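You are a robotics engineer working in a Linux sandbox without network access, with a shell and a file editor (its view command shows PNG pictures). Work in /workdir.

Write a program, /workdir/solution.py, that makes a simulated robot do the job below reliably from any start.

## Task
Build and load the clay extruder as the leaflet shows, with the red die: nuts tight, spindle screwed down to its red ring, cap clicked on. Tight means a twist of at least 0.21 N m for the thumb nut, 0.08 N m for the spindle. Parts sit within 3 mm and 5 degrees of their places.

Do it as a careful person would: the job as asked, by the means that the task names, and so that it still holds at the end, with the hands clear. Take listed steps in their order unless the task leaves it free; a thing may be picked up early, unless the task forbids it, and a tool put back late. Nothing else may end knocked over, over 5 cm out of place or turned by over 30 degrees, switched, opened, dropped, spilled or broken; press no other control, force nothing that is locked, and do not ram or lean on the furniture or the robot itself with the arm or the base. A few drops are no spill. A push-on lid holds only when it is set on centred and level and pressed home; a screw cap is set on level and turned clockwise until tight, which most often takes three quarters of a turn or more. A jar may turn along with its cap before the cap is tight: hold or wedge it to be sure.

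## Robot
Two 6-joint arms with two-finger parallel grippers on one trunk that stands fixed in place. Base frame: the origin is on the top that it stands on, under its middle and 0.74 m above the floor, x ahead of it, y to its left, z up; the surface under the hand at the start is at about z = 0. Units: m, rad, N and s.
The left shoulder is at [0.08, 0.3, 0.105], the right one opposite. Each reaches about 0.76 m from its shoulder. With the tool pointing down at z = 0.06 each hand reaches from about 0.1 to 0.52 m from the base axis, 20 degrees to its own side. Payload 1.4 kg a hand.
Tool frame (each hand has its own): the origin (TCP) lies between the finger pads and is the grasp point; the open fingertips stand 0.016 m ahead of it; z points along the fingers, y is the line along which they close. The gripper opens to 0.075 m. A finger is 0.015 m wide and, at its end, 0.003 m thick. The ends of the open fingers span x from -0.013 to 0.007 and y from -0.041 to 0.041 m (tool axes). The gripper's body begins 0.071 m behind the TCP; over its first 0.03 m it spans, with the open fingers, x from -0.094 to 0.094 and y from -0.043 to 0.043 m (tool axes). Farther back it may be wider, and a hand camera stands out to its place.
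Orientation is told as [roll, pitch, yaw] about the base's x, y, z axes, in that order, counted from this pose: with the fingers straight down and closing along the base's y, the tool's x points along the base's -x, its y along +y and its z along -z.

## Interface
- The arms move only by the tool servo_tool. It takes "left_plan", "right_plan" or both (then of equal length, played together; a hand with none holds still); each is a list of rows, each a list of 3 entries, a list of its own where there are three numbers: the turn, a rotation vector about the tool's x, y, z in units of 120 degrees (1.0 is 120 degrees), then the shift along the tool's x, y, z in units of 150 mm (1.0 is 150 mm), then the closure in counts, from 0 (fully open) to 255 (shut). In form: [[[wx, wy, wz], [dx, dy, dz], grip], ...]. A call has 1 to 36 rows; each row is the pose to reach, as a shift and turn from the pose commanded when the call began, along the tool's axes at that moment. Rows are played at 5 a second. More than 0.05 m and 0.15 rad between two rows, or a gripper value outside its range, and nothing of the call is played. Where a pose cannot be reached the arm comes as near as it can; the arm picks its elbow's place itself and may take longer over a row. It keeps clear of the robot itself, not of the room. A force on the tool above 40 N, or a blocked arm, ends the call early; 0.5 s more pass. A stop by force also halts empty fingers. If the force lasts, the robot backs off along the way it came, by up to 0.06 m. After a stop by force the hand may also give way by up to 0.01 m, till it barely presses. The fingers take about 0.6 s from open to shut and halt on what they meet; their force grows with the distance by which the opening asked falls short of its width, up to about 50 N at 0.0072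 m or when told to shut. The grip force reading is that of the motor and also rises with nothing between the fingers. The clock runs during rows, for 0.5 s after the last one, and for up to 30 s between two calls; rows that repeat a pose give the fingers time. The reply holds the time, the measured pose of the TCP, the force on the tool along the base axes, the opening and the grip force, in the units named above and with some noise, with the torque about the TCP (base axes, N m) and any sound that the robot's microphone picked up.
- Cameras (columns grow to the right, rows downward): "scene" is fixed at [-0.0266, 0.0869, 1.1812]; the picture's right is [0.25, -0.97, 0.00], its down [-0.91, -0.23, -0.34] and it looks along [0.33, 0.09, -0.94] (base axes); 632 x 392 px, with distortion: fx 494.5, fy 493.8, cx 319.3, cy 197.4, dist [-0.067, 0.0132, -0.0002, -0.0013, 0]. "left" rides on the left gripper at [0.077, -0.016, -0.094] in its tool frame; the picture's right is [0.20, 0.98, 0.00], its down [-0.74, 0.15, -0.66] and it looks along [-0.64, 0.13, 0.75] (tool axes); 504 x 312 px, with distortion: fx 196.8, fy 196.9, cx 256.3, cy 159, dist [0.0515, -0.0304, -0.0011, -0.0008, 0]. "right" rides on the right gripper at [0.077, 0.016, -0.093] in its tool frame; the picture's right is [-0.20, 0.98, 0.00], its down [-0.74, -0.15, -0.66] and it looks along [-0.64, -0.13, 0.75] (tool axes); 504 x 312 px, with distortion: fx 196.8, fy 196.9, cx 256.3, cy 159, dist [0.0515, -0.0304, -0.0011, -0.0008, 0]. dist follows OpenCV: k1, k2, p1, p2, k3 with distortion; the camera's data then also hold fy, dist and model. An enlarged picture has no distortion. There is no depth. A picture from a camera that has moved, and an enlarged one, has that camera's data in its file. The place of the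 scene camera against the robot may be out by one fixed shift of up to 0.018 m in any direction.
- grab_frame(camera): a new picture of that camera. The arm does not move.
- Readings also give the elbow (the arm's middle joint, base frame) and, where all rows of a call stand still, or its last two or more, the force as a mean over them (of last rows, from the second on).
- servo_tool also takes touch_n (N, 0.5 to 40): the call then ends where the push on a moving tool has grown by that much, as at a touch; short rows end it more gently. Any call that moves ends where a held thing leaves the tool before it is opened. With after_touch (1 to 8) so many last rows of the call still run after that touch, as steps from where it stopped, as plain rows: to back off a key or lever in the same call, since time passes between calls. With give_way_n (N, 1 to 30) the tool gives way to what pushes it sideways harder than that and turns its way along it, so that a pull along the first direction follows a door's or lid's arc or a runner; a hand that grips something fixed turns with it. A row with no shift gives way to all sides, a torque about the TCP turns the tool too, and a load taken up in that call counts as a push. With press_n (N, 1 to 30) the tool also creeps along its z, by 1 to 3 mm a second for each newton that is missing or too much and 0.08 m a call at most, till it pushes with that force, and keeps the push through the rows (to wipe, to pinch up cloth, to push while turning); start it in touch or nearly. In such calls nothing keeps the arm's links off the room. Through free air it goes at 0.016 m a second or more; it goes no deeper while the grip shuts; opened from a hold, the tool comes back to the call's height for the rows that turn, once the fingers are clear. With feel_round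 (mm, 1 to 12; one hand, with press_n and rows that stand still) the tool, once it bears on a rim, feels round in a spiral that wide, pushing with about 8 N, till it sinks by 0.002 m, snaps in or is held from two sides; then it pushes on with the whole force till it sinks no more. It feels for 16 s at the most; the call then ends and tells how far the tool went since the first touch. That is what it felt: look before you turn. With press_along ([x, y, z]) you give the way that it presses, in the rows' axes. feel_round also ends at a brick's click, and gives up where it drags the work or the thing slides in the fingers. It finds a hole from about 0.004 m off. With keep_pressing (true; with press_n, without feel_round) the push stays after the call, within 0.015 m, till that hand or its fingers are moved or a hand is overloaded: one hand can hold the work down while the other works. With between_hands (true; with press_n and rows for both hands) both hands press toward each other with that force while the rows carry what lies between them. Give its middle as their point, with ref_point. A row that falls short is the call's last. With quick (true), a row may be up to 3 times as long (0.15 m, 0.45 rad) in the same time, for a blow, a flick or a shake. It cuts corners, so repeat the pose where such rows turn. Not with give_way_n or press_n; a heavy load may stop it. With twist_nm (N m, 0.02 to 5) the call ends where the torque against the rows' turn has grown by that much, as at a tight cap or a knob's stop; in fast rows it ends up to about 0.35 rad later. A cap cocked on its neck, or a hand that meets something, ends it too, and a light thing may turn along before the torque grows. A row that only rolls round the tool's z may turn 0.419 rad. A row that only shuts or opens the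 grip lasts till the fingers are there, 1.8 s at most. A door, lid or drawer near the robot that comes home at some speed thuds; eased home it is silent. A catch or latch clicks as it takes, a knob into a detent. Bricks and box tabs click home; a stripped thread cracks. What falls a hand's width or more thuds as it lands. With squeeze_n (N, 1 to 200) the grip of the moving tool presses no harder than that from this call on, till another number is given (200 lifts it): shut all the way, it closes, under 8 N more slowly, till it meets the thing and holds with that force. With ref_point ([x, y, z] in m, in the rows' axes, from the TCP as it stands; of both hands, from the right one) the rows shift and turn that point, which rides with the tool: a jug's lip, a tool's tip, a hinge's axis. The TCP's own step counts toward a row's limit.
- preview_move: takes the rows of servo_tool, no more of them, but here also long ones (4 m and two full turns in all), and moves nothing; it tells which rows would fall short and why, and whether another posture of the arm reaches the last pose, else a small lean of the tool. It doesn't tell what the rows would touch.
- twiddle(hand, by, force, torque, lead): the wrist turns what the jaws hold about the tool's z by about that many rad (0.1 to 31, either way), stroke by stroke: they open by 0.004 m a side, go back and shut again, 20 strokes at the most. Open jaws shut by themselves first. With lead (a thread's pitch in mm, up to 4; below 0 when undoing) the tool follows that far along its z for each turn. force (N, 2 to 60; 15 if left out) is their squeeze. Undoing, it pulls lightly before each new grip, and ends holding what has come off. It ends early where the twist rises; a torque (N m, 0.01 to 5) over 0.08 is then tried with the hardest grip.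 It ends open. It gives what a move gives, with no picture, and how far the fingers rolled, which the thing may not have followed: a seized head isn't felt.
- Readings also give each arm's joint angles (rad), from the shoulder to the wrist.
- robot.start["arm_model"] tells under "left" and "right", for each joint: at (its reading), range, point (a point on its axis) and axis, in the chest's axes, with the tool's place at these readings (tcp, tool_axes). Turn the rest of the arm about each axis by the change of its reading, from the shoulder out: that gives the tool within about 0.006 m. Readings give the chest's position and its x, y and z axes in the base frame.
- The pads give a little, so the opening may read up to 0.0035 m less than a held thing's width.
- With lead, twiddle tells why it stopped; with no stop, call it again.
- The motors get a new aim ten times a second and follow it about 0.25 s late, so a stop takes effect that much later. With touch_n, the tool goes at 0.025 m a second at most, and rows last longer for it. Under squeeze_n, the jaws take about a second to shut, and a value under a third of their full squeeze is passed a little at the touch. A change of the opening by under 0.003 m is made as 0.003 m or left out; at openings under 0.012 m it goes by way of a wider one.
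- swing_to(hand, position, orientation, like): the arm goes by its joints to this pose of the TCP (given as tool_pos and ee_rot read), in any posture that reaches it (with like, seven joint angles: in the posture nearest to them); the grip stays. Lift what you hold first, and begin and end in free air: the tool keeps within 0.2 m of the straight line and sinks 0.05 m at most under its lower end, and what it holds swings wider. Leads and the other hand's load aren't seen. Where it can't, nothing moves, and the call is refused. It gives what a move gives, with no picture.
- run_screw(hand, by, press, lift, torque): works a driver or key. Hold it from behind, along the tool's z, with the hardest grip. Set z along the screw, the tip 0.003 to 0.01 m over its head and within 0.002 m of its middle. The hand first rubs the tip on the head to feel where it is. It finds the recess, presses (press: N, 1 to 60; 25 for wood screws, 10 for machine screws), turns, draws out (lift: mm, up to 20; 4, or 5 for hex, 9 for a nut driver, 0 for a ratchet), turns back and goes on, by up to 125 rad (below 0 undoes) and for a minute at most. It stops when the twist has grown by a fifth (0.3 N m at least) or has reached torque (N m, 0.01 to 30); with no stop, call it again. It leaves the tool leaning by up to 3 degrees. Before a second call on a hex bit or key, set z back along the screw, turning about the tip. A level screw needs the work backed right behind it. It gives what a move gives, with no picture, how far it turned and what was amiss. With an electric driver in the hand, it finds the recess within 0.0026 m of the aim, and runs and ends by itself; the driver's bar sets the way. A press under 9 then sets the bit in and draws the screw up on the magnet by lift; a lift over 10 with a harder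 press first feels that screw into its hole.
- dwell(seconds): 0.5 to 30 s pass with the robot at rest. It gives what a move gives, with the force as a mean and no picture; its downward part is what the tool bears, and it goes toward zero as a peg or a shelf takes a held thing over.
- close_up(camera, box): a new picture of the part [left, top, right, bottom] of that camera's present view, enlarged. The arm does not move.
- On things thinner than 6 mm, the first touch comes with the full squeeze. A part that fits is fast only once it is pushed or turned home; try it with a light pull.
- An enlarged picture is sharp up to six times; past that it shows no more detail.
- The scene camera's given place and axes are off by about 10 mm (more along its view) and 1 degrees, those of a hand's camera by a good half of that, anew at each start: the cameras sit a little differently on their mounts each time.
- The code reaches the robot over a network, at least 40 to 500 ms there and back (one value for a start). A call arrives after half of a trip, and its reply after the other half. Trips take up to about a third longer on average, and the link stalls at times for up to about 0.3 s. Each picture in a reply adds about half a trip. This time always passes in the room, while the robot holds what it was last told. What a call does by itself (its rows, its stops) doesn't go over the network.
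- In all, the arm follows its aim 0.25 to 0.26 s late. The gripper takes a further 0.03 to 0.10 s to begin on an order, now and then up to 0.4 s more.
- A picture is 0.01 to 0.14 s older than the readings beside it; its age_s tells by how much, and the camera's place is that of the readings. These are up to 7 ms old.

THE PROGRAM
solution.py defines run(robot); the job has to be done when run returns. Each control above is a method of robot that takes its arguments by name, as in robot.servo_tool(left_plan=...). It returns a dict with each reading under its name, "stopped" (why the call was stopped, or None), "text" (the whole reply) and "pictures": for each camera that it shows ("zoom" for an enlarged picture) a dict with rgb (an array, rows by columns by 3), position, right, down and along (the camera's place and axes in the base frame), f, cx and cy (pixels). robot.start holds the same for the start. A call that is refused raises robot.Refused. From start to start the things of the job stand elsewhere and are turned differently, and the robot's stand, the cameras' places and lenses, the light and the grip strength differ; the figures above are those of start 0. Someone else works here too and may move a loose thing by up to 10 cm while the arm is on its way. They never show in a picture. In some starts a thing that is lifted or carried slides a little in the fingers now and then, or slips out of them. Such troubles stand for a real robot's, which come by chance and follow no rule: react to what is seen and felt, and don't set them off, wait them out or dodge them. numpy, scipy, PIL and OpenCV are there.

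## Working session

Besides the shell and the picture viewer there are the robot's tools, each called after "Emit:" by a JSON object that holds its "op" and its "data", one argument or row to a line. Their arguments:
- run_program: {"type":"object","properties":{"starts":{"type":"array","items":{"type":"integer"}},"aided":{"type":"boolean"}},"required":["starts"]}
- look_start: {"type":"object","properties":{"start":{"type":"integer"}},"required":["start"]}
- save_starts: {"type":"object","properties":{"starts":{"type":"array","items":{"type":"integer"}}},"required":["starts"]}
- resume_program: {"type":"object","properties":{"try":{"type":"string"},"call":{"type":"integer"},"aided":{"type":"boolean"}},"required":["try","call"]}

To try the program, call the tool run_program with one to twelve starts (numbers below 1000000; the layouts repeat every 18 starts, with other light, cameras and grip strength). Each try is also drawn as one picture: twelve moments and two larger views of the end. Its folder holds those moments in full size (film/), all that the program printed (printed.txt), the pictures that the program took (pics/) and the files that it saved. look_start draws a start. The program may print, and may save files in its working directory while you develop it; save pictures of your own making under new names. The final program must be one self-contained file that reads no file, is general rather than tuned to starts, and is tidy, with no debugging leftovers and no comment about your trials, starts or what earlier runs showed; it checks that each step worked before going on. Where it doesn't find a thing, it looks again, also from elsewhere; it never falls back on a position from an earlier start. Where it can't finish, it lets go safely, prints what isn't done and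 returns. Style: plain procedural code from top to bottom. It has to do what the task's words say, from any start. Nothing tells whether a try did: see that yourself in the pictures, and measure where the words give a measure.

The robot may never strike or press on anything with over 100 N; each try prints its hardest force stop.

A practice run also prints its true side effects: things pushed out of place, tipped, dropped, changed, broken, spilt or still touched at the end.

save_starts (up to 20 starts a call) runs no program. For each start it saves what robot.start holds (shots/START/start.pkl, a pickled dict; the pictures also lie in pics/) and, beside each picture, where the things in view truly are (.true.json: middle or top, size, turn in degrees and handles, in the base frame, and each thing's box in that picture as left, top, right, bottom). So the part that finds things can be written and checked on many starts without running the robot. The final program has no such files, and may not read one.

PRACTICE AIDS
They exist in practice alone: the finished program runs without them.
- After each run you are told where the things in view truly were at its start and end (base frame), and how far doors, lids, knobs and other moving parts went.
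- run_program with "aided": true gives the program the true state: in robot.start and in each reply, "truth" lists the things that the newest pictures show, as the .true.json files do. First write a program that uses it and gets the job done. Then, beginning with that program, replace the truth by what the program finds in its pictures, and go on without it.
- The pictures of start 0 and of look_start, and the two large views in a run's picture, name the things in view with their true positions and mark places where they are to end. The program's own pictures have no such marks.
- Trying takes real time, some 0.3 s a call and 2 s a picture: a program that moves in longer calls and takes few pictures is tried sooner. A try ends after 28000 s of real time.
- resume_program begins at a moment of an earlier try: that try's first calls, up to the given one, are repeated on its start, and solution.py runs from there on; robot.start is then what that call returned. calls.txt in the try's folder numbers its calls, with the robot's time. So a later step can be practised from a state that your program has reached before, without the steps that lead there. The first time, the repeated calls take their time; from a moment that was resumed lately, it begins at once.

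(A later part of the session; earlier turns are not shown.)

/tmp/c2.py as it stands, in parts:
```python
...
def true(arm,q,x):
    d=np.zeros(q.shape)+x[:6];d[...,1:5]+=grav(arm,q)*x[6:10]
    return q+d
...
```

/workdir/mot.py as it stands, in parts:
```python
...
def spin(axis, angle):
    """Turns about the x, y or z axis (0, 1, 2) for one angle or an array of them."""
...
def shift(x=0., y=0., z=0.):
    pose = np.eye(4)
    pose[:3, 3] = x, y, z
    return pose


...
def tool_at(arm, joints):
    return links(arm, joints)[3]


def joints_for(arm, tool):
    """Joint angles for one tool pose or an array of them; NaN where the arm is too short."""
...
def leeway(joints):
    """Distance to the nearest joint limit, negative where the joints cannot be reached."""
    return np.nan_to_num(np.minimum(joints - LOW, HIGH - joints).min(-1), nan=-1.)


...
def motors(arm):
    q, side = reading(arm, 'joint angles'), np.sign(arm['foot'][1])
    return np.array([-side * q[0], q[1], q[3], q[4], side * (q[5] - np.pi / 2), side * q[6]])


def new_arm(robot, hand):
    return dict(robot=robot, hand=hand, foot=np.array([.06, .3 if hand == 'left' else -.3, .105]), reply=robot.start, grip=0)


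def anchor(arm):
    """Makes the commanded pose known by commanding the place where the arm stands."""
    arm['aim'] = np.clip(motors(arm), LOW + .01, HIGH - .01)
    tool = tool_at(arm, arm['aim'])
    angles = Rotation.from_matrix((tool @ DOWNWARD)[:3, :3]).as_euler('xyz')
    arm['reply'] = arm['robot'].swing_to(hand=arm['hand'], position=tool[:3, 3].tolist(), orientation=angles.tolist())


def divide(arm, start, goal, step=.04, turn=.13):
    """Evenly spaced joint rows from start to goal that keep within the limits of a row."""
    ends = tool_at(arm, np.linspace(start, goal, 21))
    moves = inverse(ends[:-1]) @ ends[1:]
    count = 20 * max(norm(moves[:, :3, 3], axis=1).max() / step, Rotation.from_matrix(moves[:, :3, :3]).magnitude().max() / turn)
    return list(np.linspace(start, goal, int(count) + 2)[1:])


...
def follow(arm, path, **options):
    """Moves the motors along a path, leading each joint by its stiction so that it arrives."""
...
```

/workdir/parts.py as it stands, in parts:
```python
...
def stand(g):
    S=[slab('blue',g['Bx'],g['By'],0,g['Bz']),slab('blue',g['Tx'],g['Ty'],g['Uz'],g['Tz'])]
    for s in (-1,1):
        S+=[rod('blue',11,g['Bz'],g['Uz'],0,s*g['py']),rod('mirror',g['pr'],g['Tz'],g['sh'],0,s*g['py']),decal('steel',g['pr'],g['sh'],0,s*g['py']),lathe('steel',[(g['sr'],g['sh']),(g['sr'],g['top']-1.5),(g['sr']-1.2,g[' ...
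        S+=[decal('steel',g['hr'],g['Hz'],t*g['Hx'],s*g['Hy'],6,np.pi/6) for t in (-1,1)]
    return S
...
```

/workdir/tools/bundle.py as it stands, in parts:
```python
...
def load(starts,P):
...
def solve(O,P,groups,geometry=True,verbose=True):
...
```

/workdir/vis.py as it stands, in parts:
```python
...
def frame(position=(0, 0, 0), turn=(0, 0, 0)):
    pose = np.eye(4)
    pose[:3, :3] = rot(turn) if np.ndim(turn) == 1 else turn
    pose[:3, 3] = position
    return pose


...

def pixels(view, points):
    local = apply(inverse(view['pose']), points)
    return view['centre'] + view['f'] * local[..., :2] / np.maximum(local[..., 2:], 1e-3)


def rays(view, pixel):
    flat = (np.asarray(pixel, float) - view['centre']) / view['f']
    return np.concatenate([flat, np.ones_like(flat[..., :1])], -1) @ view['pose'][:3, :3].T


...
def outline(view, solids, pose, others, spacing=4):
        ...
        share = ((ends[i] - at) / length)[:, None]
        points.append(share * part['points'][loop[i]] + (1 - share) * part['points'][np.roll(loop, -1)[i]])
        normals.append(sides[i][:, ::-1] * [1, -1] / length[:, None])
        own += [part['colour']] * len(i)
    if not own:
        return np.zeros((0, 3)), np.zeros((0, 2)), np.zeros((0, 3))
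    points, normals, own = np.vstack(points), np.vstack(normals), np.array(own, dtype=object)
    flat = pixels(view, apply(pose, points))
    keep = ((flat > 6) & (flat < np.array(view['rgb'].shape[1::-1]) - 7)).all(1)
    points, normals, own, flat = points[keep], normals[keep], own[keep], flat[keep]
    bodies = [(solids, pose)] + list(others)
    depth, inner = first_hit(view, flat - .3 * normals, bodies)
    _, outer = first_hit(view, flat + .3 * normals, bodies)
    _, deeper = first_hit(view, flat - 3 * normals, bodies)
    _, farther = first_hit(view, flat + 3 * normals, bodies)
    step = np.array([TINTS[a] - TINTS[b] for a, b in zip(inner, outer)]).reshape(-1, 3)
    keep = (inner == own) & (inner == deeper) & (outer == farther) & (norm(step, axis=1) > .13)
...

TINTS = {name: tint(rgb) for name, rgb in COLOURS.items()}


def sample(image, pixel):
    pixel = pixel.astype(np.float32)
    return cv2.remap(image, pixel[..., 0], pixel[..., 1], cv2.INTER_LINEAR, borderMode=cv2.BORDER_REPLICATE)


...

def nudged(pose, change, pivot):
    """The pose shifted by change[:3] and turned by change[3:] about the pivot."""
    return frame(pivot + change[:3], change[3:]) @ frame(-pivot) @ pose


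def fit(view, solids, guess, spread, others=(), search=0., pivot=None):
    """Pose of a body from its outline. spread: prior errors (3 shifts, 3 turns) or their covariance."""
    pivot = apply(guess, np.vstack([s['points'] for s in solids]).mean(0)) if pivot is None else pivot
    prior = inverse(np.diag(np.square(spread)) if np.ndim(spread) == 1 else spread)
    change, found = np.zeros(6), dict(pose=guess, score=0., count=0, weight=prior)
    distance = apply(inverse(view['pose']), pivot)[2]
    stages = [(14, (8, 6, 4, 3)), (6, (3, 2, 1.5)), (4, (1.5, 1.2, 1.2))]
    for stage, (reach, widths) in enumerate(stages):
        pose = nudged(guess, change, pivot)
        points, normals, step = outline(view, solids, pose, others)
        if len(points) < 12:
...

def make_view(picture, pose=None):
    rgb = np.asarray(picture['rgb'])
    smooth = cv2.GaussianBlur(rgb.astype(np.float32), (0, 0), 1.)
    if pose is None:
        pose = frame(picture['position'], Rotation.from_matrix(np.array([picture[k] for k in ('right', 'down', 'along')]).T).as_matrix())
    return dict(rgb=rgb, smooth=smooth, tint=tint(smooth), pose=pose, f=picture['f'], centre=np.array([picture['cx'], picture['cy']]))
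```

View /tmp/m.png

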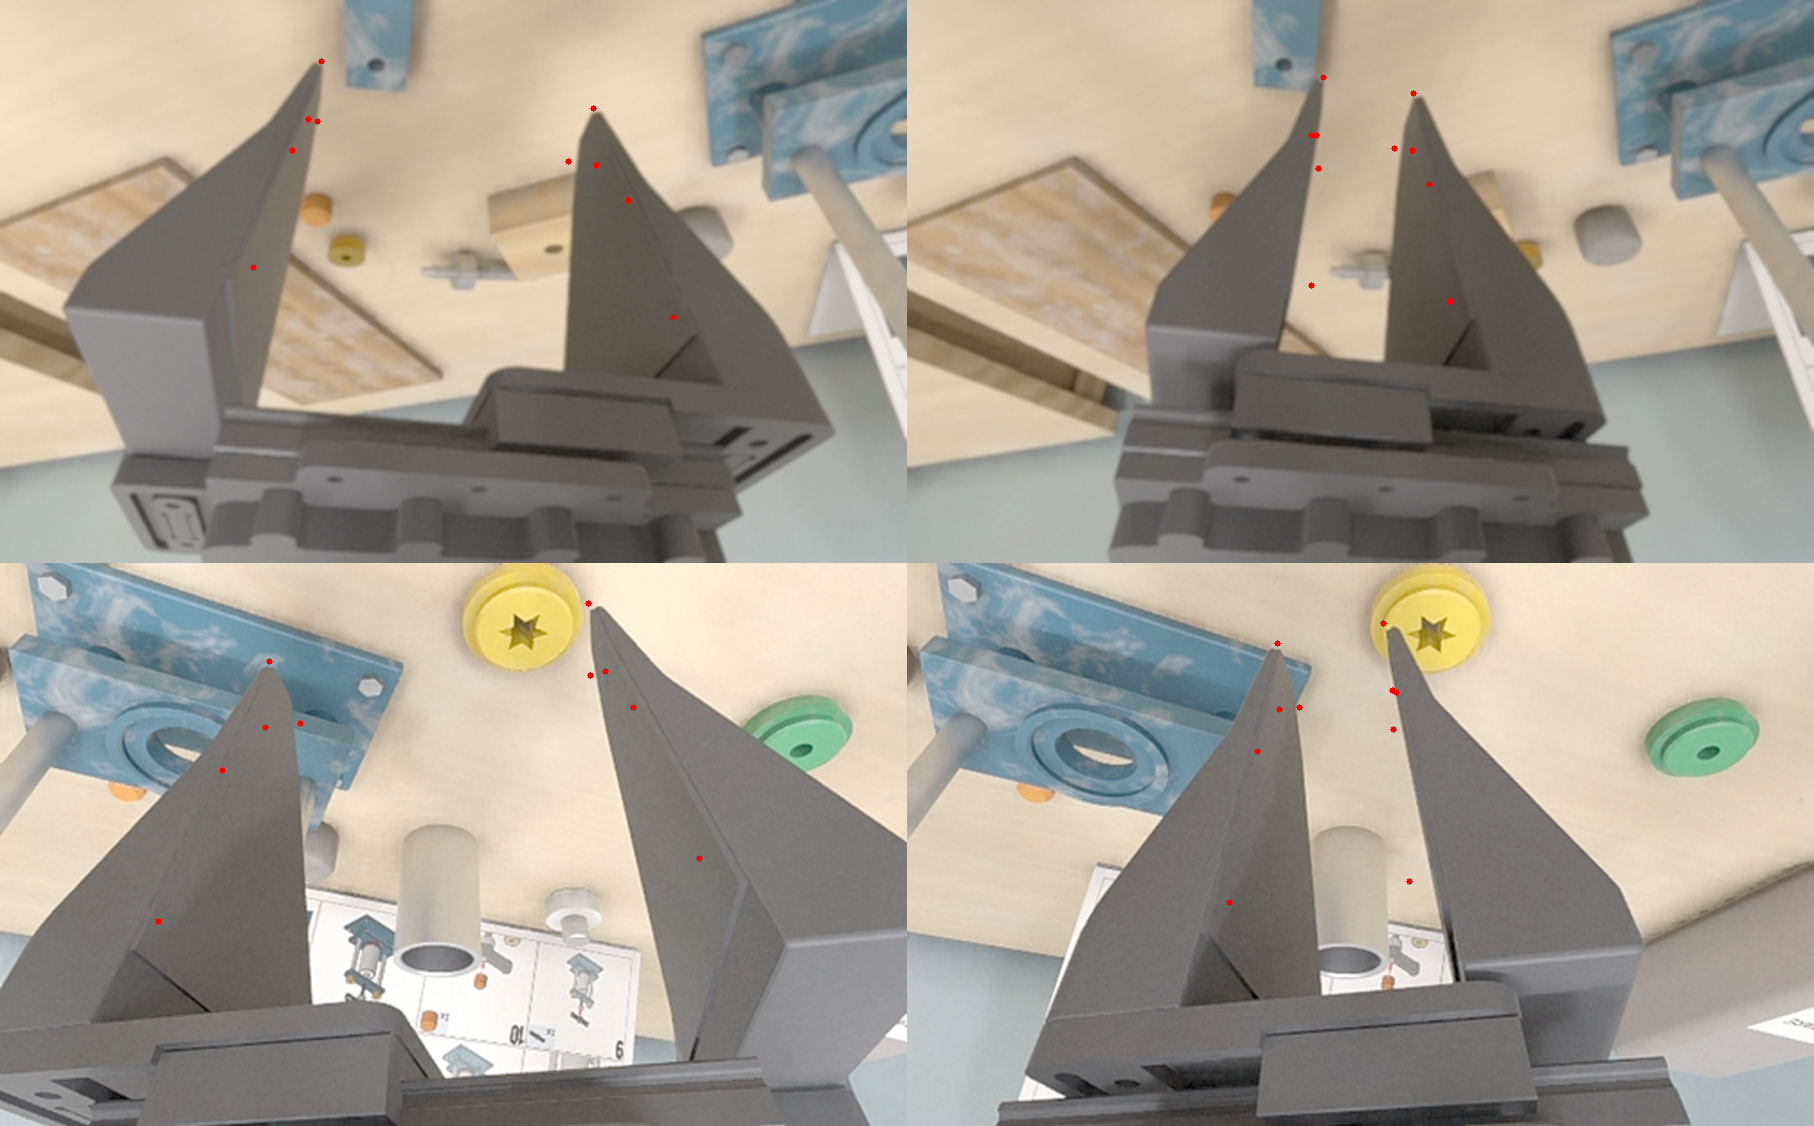

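```bash
cd /workdir; cat > /tmp/f2.py <<'E'
import sys;sys.path.insert(0,'/workdir/tools')
from bundle import *
V,P=pickle.load(open('/tmp/V.pkl','rb'))
def tri(i,j,a,b,sg):
    A=np.zeros((3,3));B=np.zeros(3)
    for k,u in((i,a),(j,b)):
        s,g,v=V[k];w=rays(v,np.array(u)/1.8);w/=norm(w);o=v['pose'][:3,3]-[0,sg*g/2,0];N=np.eye(3)-np.outer(w,w);A+=N;B+=N@o
    return np.linalg.solve(A,B)*1000
print('left finger (-y)')
for n,a,b in[('tip',(318,64),(413,80)),('knee',(271,120),(384,140)),('out',(88,270),(251,290)),('base out',(66,305),(240,325)),('base in',(203,320),(373,338))]: print(n,tri(1,5,a,b,-1))
print('right finger')
for n,a,b in[('tip',(597,111),(511,97)),('far knee',(580,142),(497,130)),('knee',(645,188),(558,175)),('out',(778,328),(661,318)),('base out',(833,430),(697,420))]: print(n,tri(1,5,a,b,1))
print('start 9')
for n,a,b,sg in[('tip',(597,44),(486,66),1),('knee',(665,113),(525,133),1),('base in',(788,381),(585,395),1),('tip',(268,104),(369,87),-1),('far knee',(290,137),(384,122),-1),('out',(32,375),(183,345),-1)]: print(n,tri(17,21,a,b,sg))
for i,u in[(1,(566,368)),(1,(573,250)),(17,(311,440)),(17,(300,250))]:
    s,g,v=V[i];w=rays(v,np.array(u)/1.8);o=v['pose'][:3,3];y=(g/2+.001)*(1 if i==1 else -1);print('far edge',(o+w*(y-o[1])/w[1])*1000)
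E
python3 /tmp/f2.py
```

```text
left finger (-y)
tip [ 5.9 -0.8 16.2]
knee [  6.3  -6.5 -10.8]
out [  4.3 -24.9 -52.4]
base out [  4.5 -24.8 -59. ]
base in [  7.6  -4.4 -60.8]
right finger
tip [ 5.8  1.6 16.6]
far knee [-5.1  0.6 15.7]
knee [-5.2 16.2 -0.1]
out [  3.6  25.2 -47.5]
base out [  4.5  24.2 -67.1]
start 9
tip [ 5.2  1.9 16.3]
knee [  6.4   7.6 -12.1]
base in [ -2.8   9.1 -57. ]
tip [ 6.1 -0.5 14.8]
far knee [-6.3 -0.6 17.4]
out [  6.9 -21.4 -49.2]
far edge [-43.2  38.5 -33.7]
far edge [-24.6  38.5  -8.5]
far edge [-51.  -38.5 -39.3]
far edge [-25.5 -38.5  -3.9]
```

```bash
cd /workdir
cp /tmp/B2.pkl /tmp/V.pkl old/; cat > solution.py <<'E'
import sys,pickle;sys.path.insert(0,'/workdir')
from mot import *
def rise(arm,height):
    T=tool_at(arm,motors(arm));yaw=motors(arm)[0];path=[]
    for z in np.linspace(T[2,3],height,6)[1:]:
        tilts=spin(2,yaw)@spin(1,-np.arange(0,1.2,.02))@spin(2,-yaw)
        Q=joints_for(arm,shift(T[0,3],T[1,3],z)@tilts@frame((0,0,0),T[:3,:3]))
        path.append(Q[np.argmax(leeway(Q)>.06)])
    return follow(arm,path)
def run(robot):
    arms={h:new_arm(robot,h) for h in('left','right')}
    for a in arms.values():
        anchor(a);r=rise(a,.3)
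        q=motors(a);r=r or follow(a,divide(a,q,np.array([0,-.9,1.9,1.1,0,0])))
        if r: print(r)
    tiles=[robot.close_up(camera='scene',box=[i*202,j*125,i*202+228,j*125+142])['pictures']['zoom'] for i in range(3) for j in range(3)]
    r=robot.grab_frame(camera='scene');c=r['pictures']['scene'];th=r['truth'];Z=[]
    for t in th:
        b=t['box'];m=[(b[0]+b[2])/2,(b[1]+b[3])/2];w=max(53,(b[2]-b[0])*.65,(b[3]-b[1])*1.05)
        box=np.clip([m[0]-w,m[1]-w*.62,m[0]+w,m[1]+w*.62],0,[632,392]*2).astype(int).tolist()
        if min(box[2]-box[0],box[3]-box[1])>10: Z.append((t,robot.close_up(camera='scene',box=box)['pictures']['zoom']))
    pickle.dump(dict(tiles=tiles,full=c,truth=th,zooms=Z),open('log.pkl','wb'))
E
```

```text
(no output)
```

Emit:
{"op": "run_program", "data": {
  "starts": [0,1,3,4,5,7,8,11,14],
  "aided": true
}}

```text
start 0: the program crashed; ended at 12 s after 16 calls; force stops 0; side effects: none; picture: runs/015_start0/film.png
truly, at the start (base frame, m): strap die middle [0.362, 0.547, 0.008], turned 95.0 degrees; extruder barrel middle [0.472, 0.431, 0.043], turned 148.0 degrees; clay slug middle [0.448, 0.272, 0.015], turned 134.0 degrees; clay slug middle [0.529, 0.215, 0.015], turned 136.0 degrees; piston middle [0.346, 0.642, 0.018], turned 155.0 degrees; crosshead middle [0.289, 0.06, 0.007], turned -84.0 degrees; wing handle middle [0.236, 0.282, 0.009], turned -150.0 degrees; thumb nut middle [0.231, -0.028, 0.008], turned 1.0 degrees; thumb nut middle [0.393, -0.049, 0.008], turned 118.0 degrees; spindle middle [0.183, 0.103, 0.012], turned 115.0 degrees; lock cap middle [0.185, 0.205, 0.009], turned -100.0 degrees; long ware board middle [0.48, -0.2, 0.006], turned -88.0 degrees; star die middle [0.255,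 0.43, 0.008], turned -70.0 degrees; spindle block middle [0.425, 0.1, 0.017], turned -90.0 degrees; leaflet middle [0.639, 0.54, 0.133], turned -90.0 degrees; coil die middle [0.265, 0.61, 0.008], turned -70.0 degrees
truly, at the end (base frame, m): strap die middle [0.362, 0.547, 0.008], turned 95.0 degrees; extruder barrel middle [0.472, 0.431, 0.043], turned 148.0 degrees; clay slug middle [0.448, 0.272, 0.015], turned 134.0 degrees; clay slug middle [0.529, 0.215, 0.015], turned 136.0 degrees; piston middle [0.346, 0.642, 0.018], turned 155.0 degrees; crosshead middle [0.289, 0.06, 0.007], turned -84.0 degrees; wing handle middle [0.236, 0.282, 0.009], turned -150.0 degrees; thumb nut middle [0.231, -0.028, 0.008], turned 1.0 degrees; thumb nut middle [0.393, -0.049, 0.008], turned 118.0 degrees; spindle middle [0.183, 0.103, 0.012], turned 115.0 degrees; lock cap middle [0.185, 0.205, 0.009], turned -100.0 degrees; spindle block middle [0.425, 0.1, 0.017], turned -90.0 degrees; long ware board middle [0.48, -0.2, 0.006], turned -88.0 degrees; coil die middle [0.265, 0.61, 0.008], turned -70.0 degrees
Traceback (most recent call last):
  File "solution.py", line 19, in run
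    b=t['box'];m=[(b[0]+b[2])/2,(b[1]+b[3])/2];w=max(53,(b[2]-b[0])*.65,(b[3]-b[1])*1.05)
      ~^^^^^^^
KeyError: 'box'

start 1: the program crashed; ended at 15 s after 16 calls; force stops 0; side effects: none; picture: runs/015_start1/film.png
truly, at the start (base frame, m): strap die middle [0.431, 0.033, 0.008], turned 131.0 degrees; extruder barrel middle [0.453, -0.112, 0.043], turned 117.0 degrees; clay slug middle [0.479, -0.2, 0.015], turned -93.0 degrees; clay slug middle [0.453, 0.118, 0.015], turned 112.0 degrees; piston middle [0.33, 0.013, 0.018], turned -92.0 degrees; crosshead middle [0.387, -0.485, 0.007], turned 170.0 degrees; wing handle middle [0.24, -0.205, 0.009], turned -71.0 degrees; thumb nut middle [0.133, -0.207, 0.008], turned 108.0 degrees; thumb nut middle [0.212, -0.513, 0.008], turned -87.0 degrees; spindle middle [0.242, -0.404, 0.012], turned -26.0 degrees; lock cap middle [0.229, -0.334, 0.009], turned 166.0 degrees; bagged clay middle [0.45, 0.35, 0.043], turned -94.0 degrees; spindle block middle [0.425, -0.4, 0.017], turned -90.0 degrees; coil die middle [0.265, 0.11, 0.008], turned -70.0 degrees; star die middle [0.255, -0.07, 0.008], turned -70.0 degrees; leaflet middle [0.633, 0.012, 0.133], turned -85.0 degrees
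truly, at the end (base frame, m): strap die middle [0.431, 0.033, 0.008], turned 131.0 degrees; extruder barrel middle [0.453, -0.112, 0.043], turned 117.0 degrees; clay slug middle [0.479, -0.2, 0.015], turned -93.0 degrees; clay slug middle [0.453, 0.118, 0.015], turned 112.0 degrees; piston middle [0.33, 0.013, 0.018], turned -92.0 degrees; crosshead middle [0.387, -0.485, 0.007], turned 170.0 degrees; wing handle middle [0.24, -0.205, 0.009], turned -71.0 degrees; thumb nut middle [0.212, -0.513, 0.008], turned -87.0 degrees; spindle middle [0.242, -0.404, 0.012], turned -26.0 degrees; spindle block middle [0.425, -0.4, 0.017], turned -90.0 degrees; bagged clay middle [0.45, 0.35, 0.043], turned -94.0 degrees; coil die middle [0.265, 0.11, 0.008], turned -70.0 degrees; star die middle [0.255, -0.07, 0.008], turned -70.0 degrees
Traceback (most recent call last):
  File "solution.py", line 19, in run
    b=t['box'];m=[(b[0]+b[2])/2,(b[1]+b[3])/2];w=max(53,(b[2]-b[0])*.65,(b[3]-b[1])*1.05)
      ~^^^^^^^
KeyError: 'box'

start 3: the program crashed; ended at 17 s after 16 calls; force stops 0; side effects: none; picture: runs/015_start3/film.png
truly, at the start (base frame, m): strap die middle [0.174, -0.071, 0.008], turned 154.0 degrees; extruder barrel middle [0.366, 0.051, 0.043], turned 20.0 degrees; clay slug middle [0.469, -0.053, 0.015], turned -175.0 degrees; clay slug middle [0.524, -0.369, 0.015], turned -121.0 degrees; piston middle [0.439, -0.165, 0.018], turned -132.0 degrees; crosshead middle [0.288, -0.479, 0.007], turned -99.0 degrees; wing handle middle [0.29, -0.313, 0.009], turned 88.0 degrees; thumb nut middle [0.216, -0.382, 0.008], turned -29.0 degrees; thumb nut middle [0.134, -0.458, 0.008], turned -165.0 degrees; spindle middle [0.302,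 -0.621, 0.012], turned 11.0 degrees; lock cap middle [0.465, -0.385, 0.009], turned -67.0 degrees; bagged clay middle [0.45, 0.25, 0.043], turned -94.0 degrees; spindle block middle [0.425, -0.5, 0.017], turned -90.0 degrees; star die middle [0.255, -0.17, 0.008], turned -70.0 degrees; leaflet middle [0.623, -0.065, 0.133], turned -87.0 degrees; coil die middle [0.265, 0.01, 0.008], turned -70.0 degrees
truly, at the end (base frame, m): strap die middle [0.174, -0.071, 0.008], turned 154.0 degrees; extruder barrel middle [0.366, 0.051, 0.043], turned 20.0 degrees; clay slug middle [0.469, -0.053, 0.015], turned -175.0 degrees; clay slug middle [0.524, -0.369, 0.015], turned -121.0 degrees; piston middle [0.439, -0.165, 0.018], turned -132.0 degrees; crosshead middle [0.288, -0.479, 0.007], turned -99.0 degrees; wing handle middle [0.29, -0.313, 0.009], turned 88.0 degrees; thumb nut middle [0.216, -0.382, 0.008], turned -29.0 degrees; thumb nut middle [0.134, -0.458, 0.008], turned -165.0 degrees; spindle middle [0.302, -0.621, 0.012], turned 11.0 degrees; lock cap middle [0.465, -0.385, 0.009], turned -67.0 degrees; star die middle [0.255, -0.17, 0.008], turned -70.0 degrees; bagged clay middle [0.45, 0.25, 0.043], turned -94.0 degrees; spindle block middle [0.425, -0.5, 0.017], turned -90.0 degrees; coil die middle [0.265, 0.01, 0.008], turned -70.0 degrees
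Traceback (most recent call last):
  File "solution.py", line 19, in run
    b=t['box'];m=[(b[0]+b[2])/2,(b[1]+b[3])/2];w=max(53,(b[2]-b[0])*.65,(b[3]-b[1])*1.05)
      ~^^^^^^^
KeyError: 'box'

start 4: the program crashed; ended at 12 s after 16 calls; force stops 0; side effects: none; picture: runs/015_start4/film.png
truly, at the start (base frame, m): extruder barrel middle [0.482, -0.252, 0.043], turned -43.0 degrees; clay slug middle [0.405, -0.128, 0.015], turned -31.0 degrees; clay slug middle [0.162, -0.352, 0.015], turned -101.0 degrees; piston middle [0.502, -0.063, 0.018], turned -19.0 degrees; crosshead middle [0.348, -0.428, 0.007], turned 5.0 degrees; wing handle middle [0.185, -0.464, 0.009], turned -23.0 degrees; thumb nut middle [0.498, -0.44, 0.008], turned 127.0 degrees; thumb nut middle [0.19, -0.662, 0.008], turned 81.0 degrees; spindle middle [0.189, -0.573, 0.012], turned -101.0 degrees; lock cap middle [0.307, -0.642, 0.009], turned 177.0 degrees; bagged clay middle [0.45, 0.25, 0.043], turned -94.0 degrees; star die middle [0.255, -0.17, 0.008], turned -70.0 degrees; spindle block middle [0.425, -0.5, 0.017], turned -90.0 degrees; coil die middle [0.265, 0.01, 0.008], turned -70.0 degrees; leaflet middle [0.657, -0.069, 0.133], turned -90.0 degrees
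truly, at the end (base frame, m): extruder barrel middle [0.482, -0.252, 0.043], turned -43.0 degrees; clay slug middle [0.405, -0.128, 0.015], turned -31.0 degrees; piston middle [0.502, -0.063, 0.018], turned -19.0 degrees; crosshead middle [0.348, -0.428, 0.007], turned 5.0 degrees; wing handle middle [0.185, -0.464, 0.009], turned -23.0 degrees; thumb nut middle [0.498, -0.44, 0.008], turned 127.0 degrees; thumb nut middle [0.19, -0.662, 0.008], turned 81.0 degrees; spindle middle [0.189, -0.573, 0.012], turned -101.0 degrees; lock cap middle [0.307, -0.642, 0.009], turned 177.0 degrees; star die middle [0.255, -0.17, 0.008], turned -70.0 degrees; bagged clay middle [0.45, 0.25, 0.043], turned -94.0 degrees; coil die middle [0.265, 0.01, 0.008], turned -70.0 degrees; spindle block middle [0.425, -0.5, 0.017], turned -90.0 degrees
Traceback (most recent call last):
  File "solution.py", line 19, in run
    b=t['box'];m=[(b[0]+b[2])/2,(b[1]+b[3])/2];w=max(53,(b[2]-b[0])*.65,(b[3]-b[1])*1.05)
      ~^^^^^^^
KeyError: 'box'

start 5: the program crashed; ended at 15 s after 16 calls; force stops 0; side effects: none; picture: runs/015_start5/film.png
truly, at the start (base frame, m): strap die middle [0.084, -0.083, 0.008], turned 104.0 degrees; extruder barrel middle [0.38, 0.045, 0.043], turned -58.0 degrees; clay slug middle [0.216, -0.383, 0.015], turned 149.0 degrees; clay slug middle [0.449, -0.07, 0.015], turned 12.0 degrees; piston middle [0.382, 0.135, 0.018], turned 58.0 degrees; crosshead middle [0.502, -0.189, 0.007], turned -87.0 degrees; wing handle middle [0.302, -0.311, 0.009], turned 111.0 degrees; thumb nut middle [0.141, -0.152, 0.008], turned 94.0 degrees; thumb nut middle [0.229, -0.234, 0.008], turned -102.0 degrees; spindle middle [0.181, -0.491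, 0.012], turned 157.0 degrees; lock cap middle [0.495, -0.407, 0.009], turned 143.0 degrees; bagged clay middle [0.45, 0.35, 0.043], turned -94.0 degrees; spindle block middle [0.425, -0.4, 0.017], turned -90.0 degrees; coil die middle [0.265, 0.11, 0.008], turned -70.0 degrees; star die middle [0.255, -0.07, 0.008], turned -70.0 degrees; leaflet middle [0.661, 0.037, 0.133], turned -88.0 degrees
truly, at the end (base frame, m): strap die middle [0.084, -0.083, 0.008], turned 104.0 degrees; extruder barrel middle [0.38, 0.045, 0.043], turned -58.0 degrees; clay slug middle [0.449, -0.07, 0.015], turned 12.0 degrees; piston middle [0.382, 0.135, 0.018], turned 58.0 degrees; crosshead middle [0.502, -0.189, 0.007], turned -87.0 degrees; thumb nut middle [0.141, -0.152, 0.008], turned 94.0 degrees; thumb nut middle [0.229, -0.234, 0.008], turned -102.0 degrees; spindle middle [0.181, -0.491, 0.012], turned 157.0 degrees; lock cap middle [0.495, -0.407, 0.009], turned 143.0 degrees; bagged clay middle [0.45, 0.35, 0.043], turned -94.0 degrees; coil die middle [0.265, 0.11, 0.008], turned -70.0 degrees; spindle block middle [0.425, -0.4, 0.017], turned -90.0 degrees; star die middle [0.255, -0.07, 0.008], turned -70.0 degrees
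Traceback (most recent call last):
  File "solution.py", line 19, in run
    b=t['box'];m=[(b[0]+b[2])/2,(b[1]+b[3])/2];w=max(53,(b[2]-b[0])*.65,(b[3]-b[1])*1.05)
      ~^^^^^^^
KeyError: 'box'

start 7: the program crashed; ended at 20 s after 16 calls; force stops 0; side effects: none; picture: runs/015_start7/film.png
truly, at the start (base frame, m): strap die middle [0.232, 0.298, 0.008], turned -24.0 degrees; extruder barrel middle [0.149, 0.429, 0.043], turned 46.0 degrees; clay slug middle [0.473, 0.282, 0.015], turned -59.0 degrees; clay slug middle [0.362, 0.603, 0.015], turned -4.0 degrees; piston middle [0.463, 0.561, 0.018], turned 74.0 degrees; crosshead middle [0.158, 0.078, 0.007], turned -6.0 degrees; wing handle middle [0.207, 0.179, 0.009], turned -36.0 degrees; thumb nut middle [0.464, 0.361, 0.008], turned 102.0 degrees; thumb nut middle [0.311, 0.169, 0.008], turned 78.0 degrees; spindle middle [0.524, 0.174, 0.013], turned 5.0 degrees; lock cap middle [0.274, 0.073, 0.009], turned 115.0 degrees; long ware board middle [0.48, -0.2, 0.006], turned -88.0 degrees; star die middle [0.255, 0.43, 0.008], turned -70.0 degrees; spindle block middle [0.425, 0.1, 0.017], turned -90.0 degrees; leaflet middle [0.636, 0.525, 0.133], turned -89.0 degrees; coil die middle [0.265, 0.61, 0.008], turned -70.0 degrees
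truly, at the end (base frame, m): strap die middle [0.232, 0.298, 0.008], turned -24.0 degrees; extruder barrel middle [0.149, 0.429, 0.043], turned 46.0 degrees; clay slug middle [0.473, 0.282, 0.015], turned -59.0 degrees; clay slug middle [0.362, 0.603, 0.015], turned -4.0 degrees; piston middle [0.463, 0.561, 0.018], turned 74.0 degrees; crosshead middle [0.158, 0.078, 0.007], turned -6.0 degrees; wing handle middle [0.207, 0.179, 0.009], turned -36.0 degrees; thumb nut middle [0.464, 0.361, 0.008], turned 102.0 degrees; thumb nut middle [0.311, 0.169, 0.008], turned 78.0 degrees; spindle middle [0.524, 0.174, 0.013], turned 5.0 degrees; lock cap middle [0.274, 0.073, 0.009], turned 115.0 degrees; star die middle [0.255, 0.43, 0.008], turned -70.0 degrees; spindle block middle [0.425, 0.1, 0.017], turned -90.0 degrees; long ware board middle [0.48, -0.2, 0.006], turned -88.0 degrees; coil die middle [0.265, 0.61, 0.008], turned -70.0 degrees
Traceback (most recent call last):
  File "solution.py", line 19, in run
    b=t['box'];m=[(b[0]+b[2])/2,(b[1]+b[3])/2];w=max(53,(b[2]-b[0])*.65,(b[3]-b[1])*1.05)
      ~^^^^^^^
KeyError: 'box'

start 8: the program crashed; ended at 15 s after 16 calls; force stops 0; side effects: none; picture: runs/015_start8/film.png
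truly, at the start (base frame, m): strap die middle [0.366, 0.607, 0.008], turned -117.0 degrees; extruder barrel middle [0.493, 0.566, 0.043], turned -167.0 degrees; clay slug middle [0.293, 0.481, 0.015], turned 83.0 degrees; clay slug middle [0.437, 0.286, 0.015], turned 17.0 degrees; piston middle [0.438, 0.392, 0.018], turned -81.0 degrees; crosshead middle [0.506, 0.175, 0.007], turned 50.0 degrees; wing handle middle [0.204, 0.23, 0.009], turned 149.0 degrees; thumb nut middle [0.508, 0.281, 0.008], turned -8.0 degrees; thumb nut middle [0.277, -0.058, 0.008], turned -113.0 degrees; spindle middle [0.408, 0.131, 0.012], turned -73.0 degrees; lock cap middle [0.213, 0.149, 0.009], turned -32.0 degrees; coil die middle [0.265, 0.56, 0.008], turned -70.0 degrees; long ware board middle [0.48, -0.25, 0.006], turned -88.0 degrees; star die middle [0.255, 0.38, 0.008], turned -70.0 degrees; bagged clay middle [0.45, 0.8, 0.043], turned -94.0 degrees; spindle block middle [0.425, 0.05, 0.017], turned -90.0 degrees
truly, at the end (base frame, m): strap die middle [0.366, 0.607, 0.008], turned -117.0 degrees; extruder barrel middle [0.493, 0.566, 0.043], turned -167.0 degrees; clay slug middle [0.293, 0.481, 0.015], turned 83.0 degrees; clay slug middle [0.437, 0.286, 0.015], turned 17.0 degrees; piston middle [0.438, 0.392, 0.018], turned -81.0 degrees; crosshead middle [0.506, 0.175, 0.007], turned 50.0 degrees; wing handle middle [0.204, 0.23, 0.009], turned 149.0 degrees; thumb nut middle [0.508, 0.281, 0.008], turned -8.0 degrees; thumb nut middle [0.277, -0.058, 0.008], turned -113.0 degrees; spindle middle [0.408, 0.131, 0.012], turned -73.0 degrees; lock cap middle [0.213, 0.149, 0.009], turned -32.0 degrees; star die middle [0.255, 0.38, 0.008], turned -70.0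 degrees; coil die middle [0.265, 0.56, 0.008], turned -70.0 degrees; long ware board middle [0.48, -0.25, 0.006], turned -88.0 degrees; spindle block middle [0.425, 0.05, 0.017], turned -90.0 degrees
Traceback (most recent call last):
  File "solution.py", line 19, in run
    b=t['box'];m=[(b[0]+b[2])/2,(b[1]+b[3])/2];w=max(53,(b[2]-b[0])*.65,(b[3]-b[1])*1.05)
      ~^^^^^^^
KeyError: 'box'

start 11: the program crashed; ended at 11 s after 16 calls; force stops 0; side effects: none; picture: runs/015_start11/film.png
truly, at the start (base frame, m): strap die middle [0.397, 0.634, 0.008], turned 106.0 degrees; extruder barrel middle [0.451, 0.451, 0.043], turned 35.0 degrees; clay slug middle [0.358, 0.188, 0.015], turned -84.0 degrees; clay slug middle [0.144, 0.447, 0.015], turned -115.0 degrees; piston middle [0.446, 0.344, 0.018], turned 48.0 degrees; crosshead middle [0.525, 0.215, 0.007], turned -164.0 degrees; wing handle middle [0.268, 0.262, 0.009], turned -116.0 degrees; thumb nut middle [0.338, 0.125, 0.008], turned -62.0 degrees; thumb nut middle [0.239, 0.126, 0.008], turned -156.0 degrees; spindle middle [0.09, 0.077, 0.012], turned 126.0 degrees; lock cap middle [0.415, 0.169, 0.009], turned -12.0 degrees; long ware board middle [0.48, -0.2, 0.006], turned -88.0 degrees; spindle block middle [0.425, 0.1, 0.017], turned -90.0 degrees; star die middle [0.255, 0.43, 0.008], turned -70.0 degrees; leaflet middle [0.634, 0.529, 0.133], turned -97.0 degrees; coil die middle [0.265, 0.61, 0.008], turned -70.0 degrees
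truly, at the end (base frame, m): strap die middle [0.397, 0.634, 0.008], turned 106.0 degrees; extruder barrel middle [0.451, 0.451, 0.043], turned 35.0 degrees; clay slug middle [0.358, 0.188, 0.015], turned -84.0 degrees; clay slug middle [0.144, 0.447, 0.015], turned -115.0 degrees; piston middle [0.446, 0.344, 0.018], turned 48.0 degrees; crosshead middle [0.525, 0.215, 0.007], turned -164.0 degrees; wing handle middle [0.268, 0.262, 0.009], turned -116.0 degrees; thumb nut middle [0.338, 0.125, 0.008], turned -62.0 degrees; thumb nut middle [0.239, 0.126, 0.008], turned -156.0 degrees; spindle middle [0.09, 0.077, 0.012], turned 126.0 degrees; lock cap middle [0.415, 0.169, 0.009], turned -12.0 degrees; star die middle [0.255, 0.43, 0.008], turned -70.0 degrees; spindle block middle [0.425, 0.1, 0.017], turned -90.0 degrees; long ware board middle [0.48, -0.2, 0.006], turned -88.0 degrees; coil die middle [0.265, 0.61, 0.008], turned -70.0 degrees
Traceback (most recent call last):
  File "solution.py", line 19, in run
    b=t['box'];m=[(b[0]+b[2])/2,(b[1]+b[3])/2];w=max(53,(b[2]-b[0])*.65,(b[3]-b[1])*1.05)
      ~^^^^^^^
KeyError: 'box'

start 14: the program crashed; ended at 17 s after 16 calls; force stops 0; side effects: none; picture: runs/015_start14/film.png
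truly, at the start (base frame, m): strap die middle [0.107, 0.486, 0.008], turned 138.0 degrees; extruder barrel middle [0.448, 0.677, 0.043], turned 93.0 degrees; clay slug middle [0.442, 0.433, 0.015], turned 99.0 degrees; clay slug middle [0.167, 0.4, 0.015], turned 68.0 degrees; piston middle [0.38, 0.533, 0.018], turned -66.0 degrees; crosshead middle [0.52, 0.183, 0.007], turned 68.0 degrees; wing handle middle [0.199, 0.187, 0.009], turned -178.0 degrees; thumb nut middle [0.389, -0.023, 0.008], turned -86.0 degrees; thumb nut middle [0.348, 0.145, 0.008], turned 101.0 degrees; spindle middle [0.308, 0.067, 0.012], turned -148.0 degrees; lock cap middle [0.202, 0.089, 0.009], turned -104.0 degrees; coil die middle [0.265, 0.61, 0.008], turned -70.0 degrees; long ware board middle [0.48, -0.2, 0.006], turned -88.0 degrees; star die middle [0.255, 0.43, 0.008], turned -70.0 degrees; bagged clay middle [0.45, 0.85, 0.043], turned -94.0 degrees; spindle block middle [0.425, 0.1, 0.017], turned -90.0 degrees
truly, at the end (base frame, m): strap die middle [0.107, 0.486, 0.008], turned 138.0 degrees; extruder barrel middle [0.448, 0.677, 0.043], turned 93.0 degrees; clay slug middle [0.442, 0.433, 0.015], turned 99.0 degrees; clay slug middle [0.167, 0.4, 0.015], turned 68.0 degrees; piston middle [0.38, 0.533, 0.018], turned -66.0 degrees; crosshead middle [0.52, 0.183, 0.007], turned 68.0 degrees; wing handle middle [0.199, 0.187, 0.009], turned -178.0 degrees; thumb nut middle [0.389, -0.023, 0.008], turned -86.0 degrees; thumb nut middle [0.348, 0.145, 0.008], turned 101.0 degrees; spindle middle [0.308, 0.067, 0.012], turned -148.0 degrees; lock cap middle [0.202, 0.089, 0.009], turned -104.0 degrees; star die middle [0.255, 0.43, 0.008], turned -70.0 degrees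; spindle block middle [0.425, 0.1, 0.017], turned -90.0 degrees; long ware board middle [0.48, -0.2, 0.006], turned -88.0 degrees; coil die middle [0.265, 0.61, 0.008], turned -70.0 degrees
Traceback (most recent call last):
  File "solution.py", line 19, in run
    b=t['box'];m=[(b[0]+b[2])/2,(b[1]+b[3])/2];w=max(53,(b[2]-b[0])*.65,(b[3]-b[1])*1.05)
      ~^^^^^^^
KeyError: 'box'
```

```bash
cd /workdir; ls runs/015_start0/pics | head -30 | tr '\n' ' '; cat runs/015_start0/pics/007_zoom.json; echo
cat > src/1_geometry.py <<'E'
"""Builds and loads the clay extruder.

The scene camera finds the parts and the hand camera calibrates the working arm on the stand. Each part is then
measured by its outline, picked, measured again in the hand, set in its place by sight and touch, and checked.
Poses are 4 x 4 matrices in metres; the shapes of things are given in millimetres.
"""
import cv2
import numpy as np
from numpy.linalg import inv as inverse, norm
from scipy.optimize import least_squares
from scipy.spatial import ConvexHull
from scipy.spatial.transform import Rotation


# ---------------------------------------------------------------- poses

def shift(x=0., y=0., z=0.):
    pose = np.eye(4)
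    pose[:3, 3] = x, y, z
    return pose


def spin(axis, angle):
    """Turns about the x, y or z axis (0, 1, 2) for one angle or an array of them."""
    pose = np.zeros(np.shape(angle) + (4, 4)) + np.eye(4)
    i, j = (axis + 1) % 3, (axis + 2) % 3
    pose[..., i, i] = pose[..., j, j] = np.cos(angle)
    pose[..., j, i] = np.sin(angle)
    pose[..., i, j] = -np.sin(angle)
    return pose


def frame(position=(0, 0, 0), turn=(0, 0, 0)):
    pose = shift(*position)
    pose[:3, :3] = Rotation.from_rotvec(turn).as_matrix()
    return pose


def rotvec(pose):
    return Rotation.from_matrix(pose[..., :3, :3]).as_rotvec()


def apply(pose, points):
    return np.asarray(points, float) @ pose[:3, :3].T + pose[:3, 3]


def nudged(pose, change, pivot):
    """The pose shifted by change[:3] and turned by change[3:] about the pivot."""
    return frame(pivot + change[:3], change[3:]) @ shift(*-pivot) @ pose


def heading(pose):
    return np.arctan2(pose[1, 0], pose[0, 0])


def wrapped(angle, period=2 * np.pi):
    return (angle + period / 2) % period - period / 2
E
cat > src/2_shapes.py <<'E'
# ---------------------------------------------------------------- shapes

COLOURS = dict(table=(190, 165, 125), red=(182, 74, 58), steel=(150, 146, 140), mirror=(140, 126, 106),
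               clay=(125, 116, 104), white=(200, 193, 175), blue=(60, 90, 101), black=(60, 60, 58),
               brass=(150, 112, 33), orange=(215, 125, 55), hole=(70, 60, 48), finger=(50, 48, 45),
               green=(55, 140, 80), yellow=(215, 180, 50), wood=(175, 135, 85))


def solid(colour, points, radius=0.):
    """A convex solid. For clearances it counts as its bounding box with corners of that radius."""
    points = np.array(points, float) / 1000
    hull, low, high = ConvexHull(points), points.min(0), points.max(0)
    return dict(colour=colour, points=points[hull.vertices], planes=np.unique(hull.equations.round(6), axis=0),
                middle=(low + high) / 2, half=(high - low) / 2, radius=radius / 1000)


def lathe(colour, profile, x=0, y=0, sides=36, phase=0):
    """Solid of revolution from (radius, height) pairs."""
    angles = np.arange(sides) * 2 * np.pi / sides + phase
    return solid(colour, [(x + r * np.cos(a), y + r * np.sin(a), z) for r, z in profile for a in angles], max(profile)[0])


def rod(colour, radius, low, high, x=0, y=0, bevel=0, foot=0):
    return lathe(colour, [(radius - foot, low), (radius, low + foot), (radius, high - bevel), (radius - bevel, high)], x, y)


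def disc(colour, radius, height, x=0, y=0, sides=36, phase=0):
    return lathe(colour, [(radius, height - .1), (radius, height + .05)], x, y, sides, phase)


def slab(colour, half_x, half_y, low, high, bevel=0):
    return solid(colour, [(i * (half_x - cut), j * (half_y - cut), z) for i in (-1, 1) for j in (-1, 1)
                          for cut, z in ((0, low), (0, high - bevel), (bevel, high))])


def die_shape(colour):
    return [rod(colour, 28, 0, 10, bevel=1), rod(colour, 22.5, 10, 16, bevel=1.5)]


def post_shape(y):
    return [rod('blue', 11, 5.5, 39.5, 0, y), rod('mirror', 7.5, 50.3, 166.3, 0, y), disc('steel', 7.5, 166.3, 0, y),
            rod('steel', 4, 166.3, 196.3, 0, y, bevel=1.3)] + [disc('steel', 6.6, 11.7, x, y * 1.332, 6, np.pi / 6) for x in (-42, 42)]


POST = .056
SHAPES = {
    'stand': [slab('blue', 55, 88, 0, 5.5), slab('blue', 37.8, 71.8, 39.5, 50.3)] + post_shape(56) + post_shape(-56),
    'die': die_shape('red'),
    'barrel': [rod('table', 28.5, 0, 84.9), disc('steel', 28.5, 85), disc('hole', 23.5, 85.05)],
    'slug': [rod('clay', 21, 0, 30, bevel=3, foot=3)],
    'piston': [rod('white', 22.6, 0, 18), rod('steel', 11, 18, 36, bevel=1.5)],
    'crosshead': [slab('blue', 73, 16, 0, 14, bevel=1)],
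    'nut': [rod('brass', 14.65, 5, 16), rod('brass', 9, 0, 5)],
    'spindle': [rod('steel', 6, 18, 58), rod('steel', 6, 0, 14, foot=1.5), rod('red', 6.1, 14, 18), rod('steel', 14, 58, 72),
                rod('steel', 6, 72, 91), rod('steel', 4, 91, 101, bevel=1)],
    'handle': [rod('black', 14, 0, 18), slab('black', 52, 5.8, 2.3, 16)] + [rod('black', 9.9, 0, 18, x, 0, 2, 2) for x in (-52, 52)],
    'cap': [rod('orange', 11, 0, 17, bevel=2.5)],
    'green die': die_shape('green'),
    'yellow die': die_shape('yellow'),
    'block': [slab('wood', 35, 35, 0, 34), disc('hole', 6.5, 34)],
    'bag': [slab('clay', 70, 120, 0, 85, bevel=10)]}
LYING = {'spindle': shift(z=.0125) @ spin(1, np.radians(82)) @ shift(z=-.0505)}
SYMMETRY = {'stand': np.pi, 'crosshead': np.pi, 'handle': np.pi, 'spindle': 2 * np.pi, 'block': np.pi / 2, 'bag': np.pi}


def corners(shape):
    return np.vstack([part['points'] for part in shape])
E
python3 - <<'E'
s=open('vis.py').read()
a=s.index('def pixels');b=s.index('def make_view')
body=s[a:b]
body=body.replace("TINTS = {name: tint(rgb) for name, rgb in COLOURS.items()}\n\n\n","")
i=body.index('def nudged');j=body.index('def fit(');body=body[:i]+body[j:]
head='''# ---------------------------------------------------------------- fitting outlines to pictures

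def tint(rgb):
    """Two chroma channels and a weak lightness channel; their differences do not depend on the light."""
    return np.log(np.asarray(rgb, np.float32) + 10) @ np.array([[1, 0, .1], [-1, -1, .1], [0, 1, .1]], np.float32)


TINTS = {name: tint(rgb) for name, rgb in COLOURS.items()}


def axes_of(picture):
    pose = shift(*picture['position'])
    pose[:3, :3] = Rotation.from_matrix(np.array([picture[axis] for axis in ('right', 'down', 'along')]).T).as_matrix()
    return pose


def make_view(picture, pose):
    smooth = cv2.GaussianBlur(np.asarray(picture['rgb'], np.float32), (0, 0), 1.)
    return dict(smooth=smooth, tint=tint(smooth), pose=pose, f=picture['f'], centre=np.array([picture['cx'], picture['cy']]),
                size=np.array(smooth.shape[1::-1]))


'''
body=body.replace("np.array(view['rgb'].shape[1::-1])","view['size']").replace("np.vstack([s['points'] for s in solids])","corners(solids)")
open('src/3_fit.py','w').write(head+body.rstrip()+'\n')
E
cat > tools/build.py <<'E'
"""python3 tools/build.py [devfile ...] -> solution.py (and lib.py without the dev part)"""
import sys,glob
parts=[open(f).read().strip('\n') for f in sorted(glob.glob('/workdir/src/[0-9]*.py'))]
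text='\n\n\n'.join(parts)+'\n'
open('/workdir/lib.py','w').write(text)
if sys.argv[1:]!=['lib']: open('/workdir/solution.py','w').write(text+''.join('\n\n'+open(f).read() for f in sys.argv[1:]))
E
cat > tools/dv.py <<'E'
import sys,json,glob,pickle,time;sys.path.insert(0,'/workdir')
from lib import *
np.set_printoptions(precision=2,suppress=True,linewidth=190)
def draw(view,fits,scale=2,text=''):
    im=cv2.resize(view['smooth'].astype(np.uint8),None,fx=scale,fy=scale,interpolation=cv2.INTER_CUBIC)
    for f in fits:
        if 'points' not in f: continue
        for p,g in zip(pixels(view,apply(f['pose'],f['points'])),f['good']):
            cv2.circle(im,tuple(int(round((x+.5)*scale-.5)) for x in p),1,(0,255,0) if g else (255,0,255),-1)
    cv2.putText(im,text+' '+' '.join('%.2f/%d'%(f['score'],f['count']) for f in fits),(4,16),cv2.FONT_HERSHEY_SIMPLEX,.5,(255,255,0),1)
    return im
def sheet(ims,cols=3,out='/tmp/m.png'):
    h=max(i.shape[0] for i in ims);w=max(i.shape[1] for i in ims)
    W=np.zeros((h*((len(ims)+cols-1)//cols),w*min(cols,len(ims)),3),np.uint8)
    for k,i in enumerate(ims): W[h*(k//cols):,w*(k%cols):][:i.shape[0],:i.shape[1]]=i
    cv2.imwrite(out,W[:,:,::-1])
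def loadpic(f):
    p=json.load(open(f[:-4]+'.json'));p['rgb']=cv2.imread(f)[:,:,::-1];return p
NAME={'strap die':'die','extruder barrel':'barrel','clay slug':'slug','piston':'piston','crosshead':'crosshead','wing handle':'handle','thumb nut':'nut','spindle':'spindle','lock cap':'cap','coil die':'green die','star die':'yellow die','spindle block':'block','bagged clay':'bag'}
def truth(s):
    T={}
    for f in glob.glob(f'/workdir/shots/{s%18}/pics/*.true.json'):
        for t in json.load(open(f))['things']: T[(t['name'],tuple(t['centre']))]=t
    T=list(T.values());y=[t for t in T if t['name']=='spindle block'][0]['centre'][1]+.2
    out=[('stand',shift(.36,y))]
    for t in T:
        k=NAME.get(t['name'],t['name']);a=np.radians(t['yaw'])+(np.pi/2 if k=='spindle' else 0)
        out.append((k,shift(*t['centre'][:2])@spin(2,a)@LYING.get(k,np.eye(4))))
    return out
E
python3 tools/build.py lib; cat > /tmp/d1.py <<'E'
import sys;sys.path.insert(0,'/workdir/tools')
from dv import *
ims=[]
for s in(0,1,3,5,7,14):
    V=[make_view(p,axes_of(p)) for p in map(loadpic,sorted(glob.glob(f'runs/015_start{s}/pics/*zoom.png')))]
    y0=truth(s)[0][1][1,3]
    g=np.stack(np.meshgrid(np.arange(.8,-.05,-.002),y0+np.arange(.62,-.62,-.002),[0.],indexing='ij'),-1)[:,:,0];im=np.zeros(g.shape,np.uint8)
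    for v in V:
        u=pixels(v,g);m=((u>1)&(u<v['size']-2)).all(-1);im[m]=sample(v['smooth'],u)[m]
    ims.append(im)
sheet(ims,3)
E
python3 /tmp/d1.py
```

```text
000_left.json 000_left.png 000_right.json 000_right.png 000_scene.json 000_scene.png 008_zoom.json 008_zoom.png 010_zoom.json 010_zoom.png 011_zoom.json 011_zoom.png 012_zoom.json 012_zoom.png 013_zoom.json 013_zoom.png 014_zoom.json 014_zoom.png 015_zoom.json 015_zoom.png 016_zoom.json 016_zoom.png 017_zoom.json 017_zoom.png 018_scene.json 018_scene.png cat: runs/015_start0/pics/007_zoom.json: No such file or directory
```

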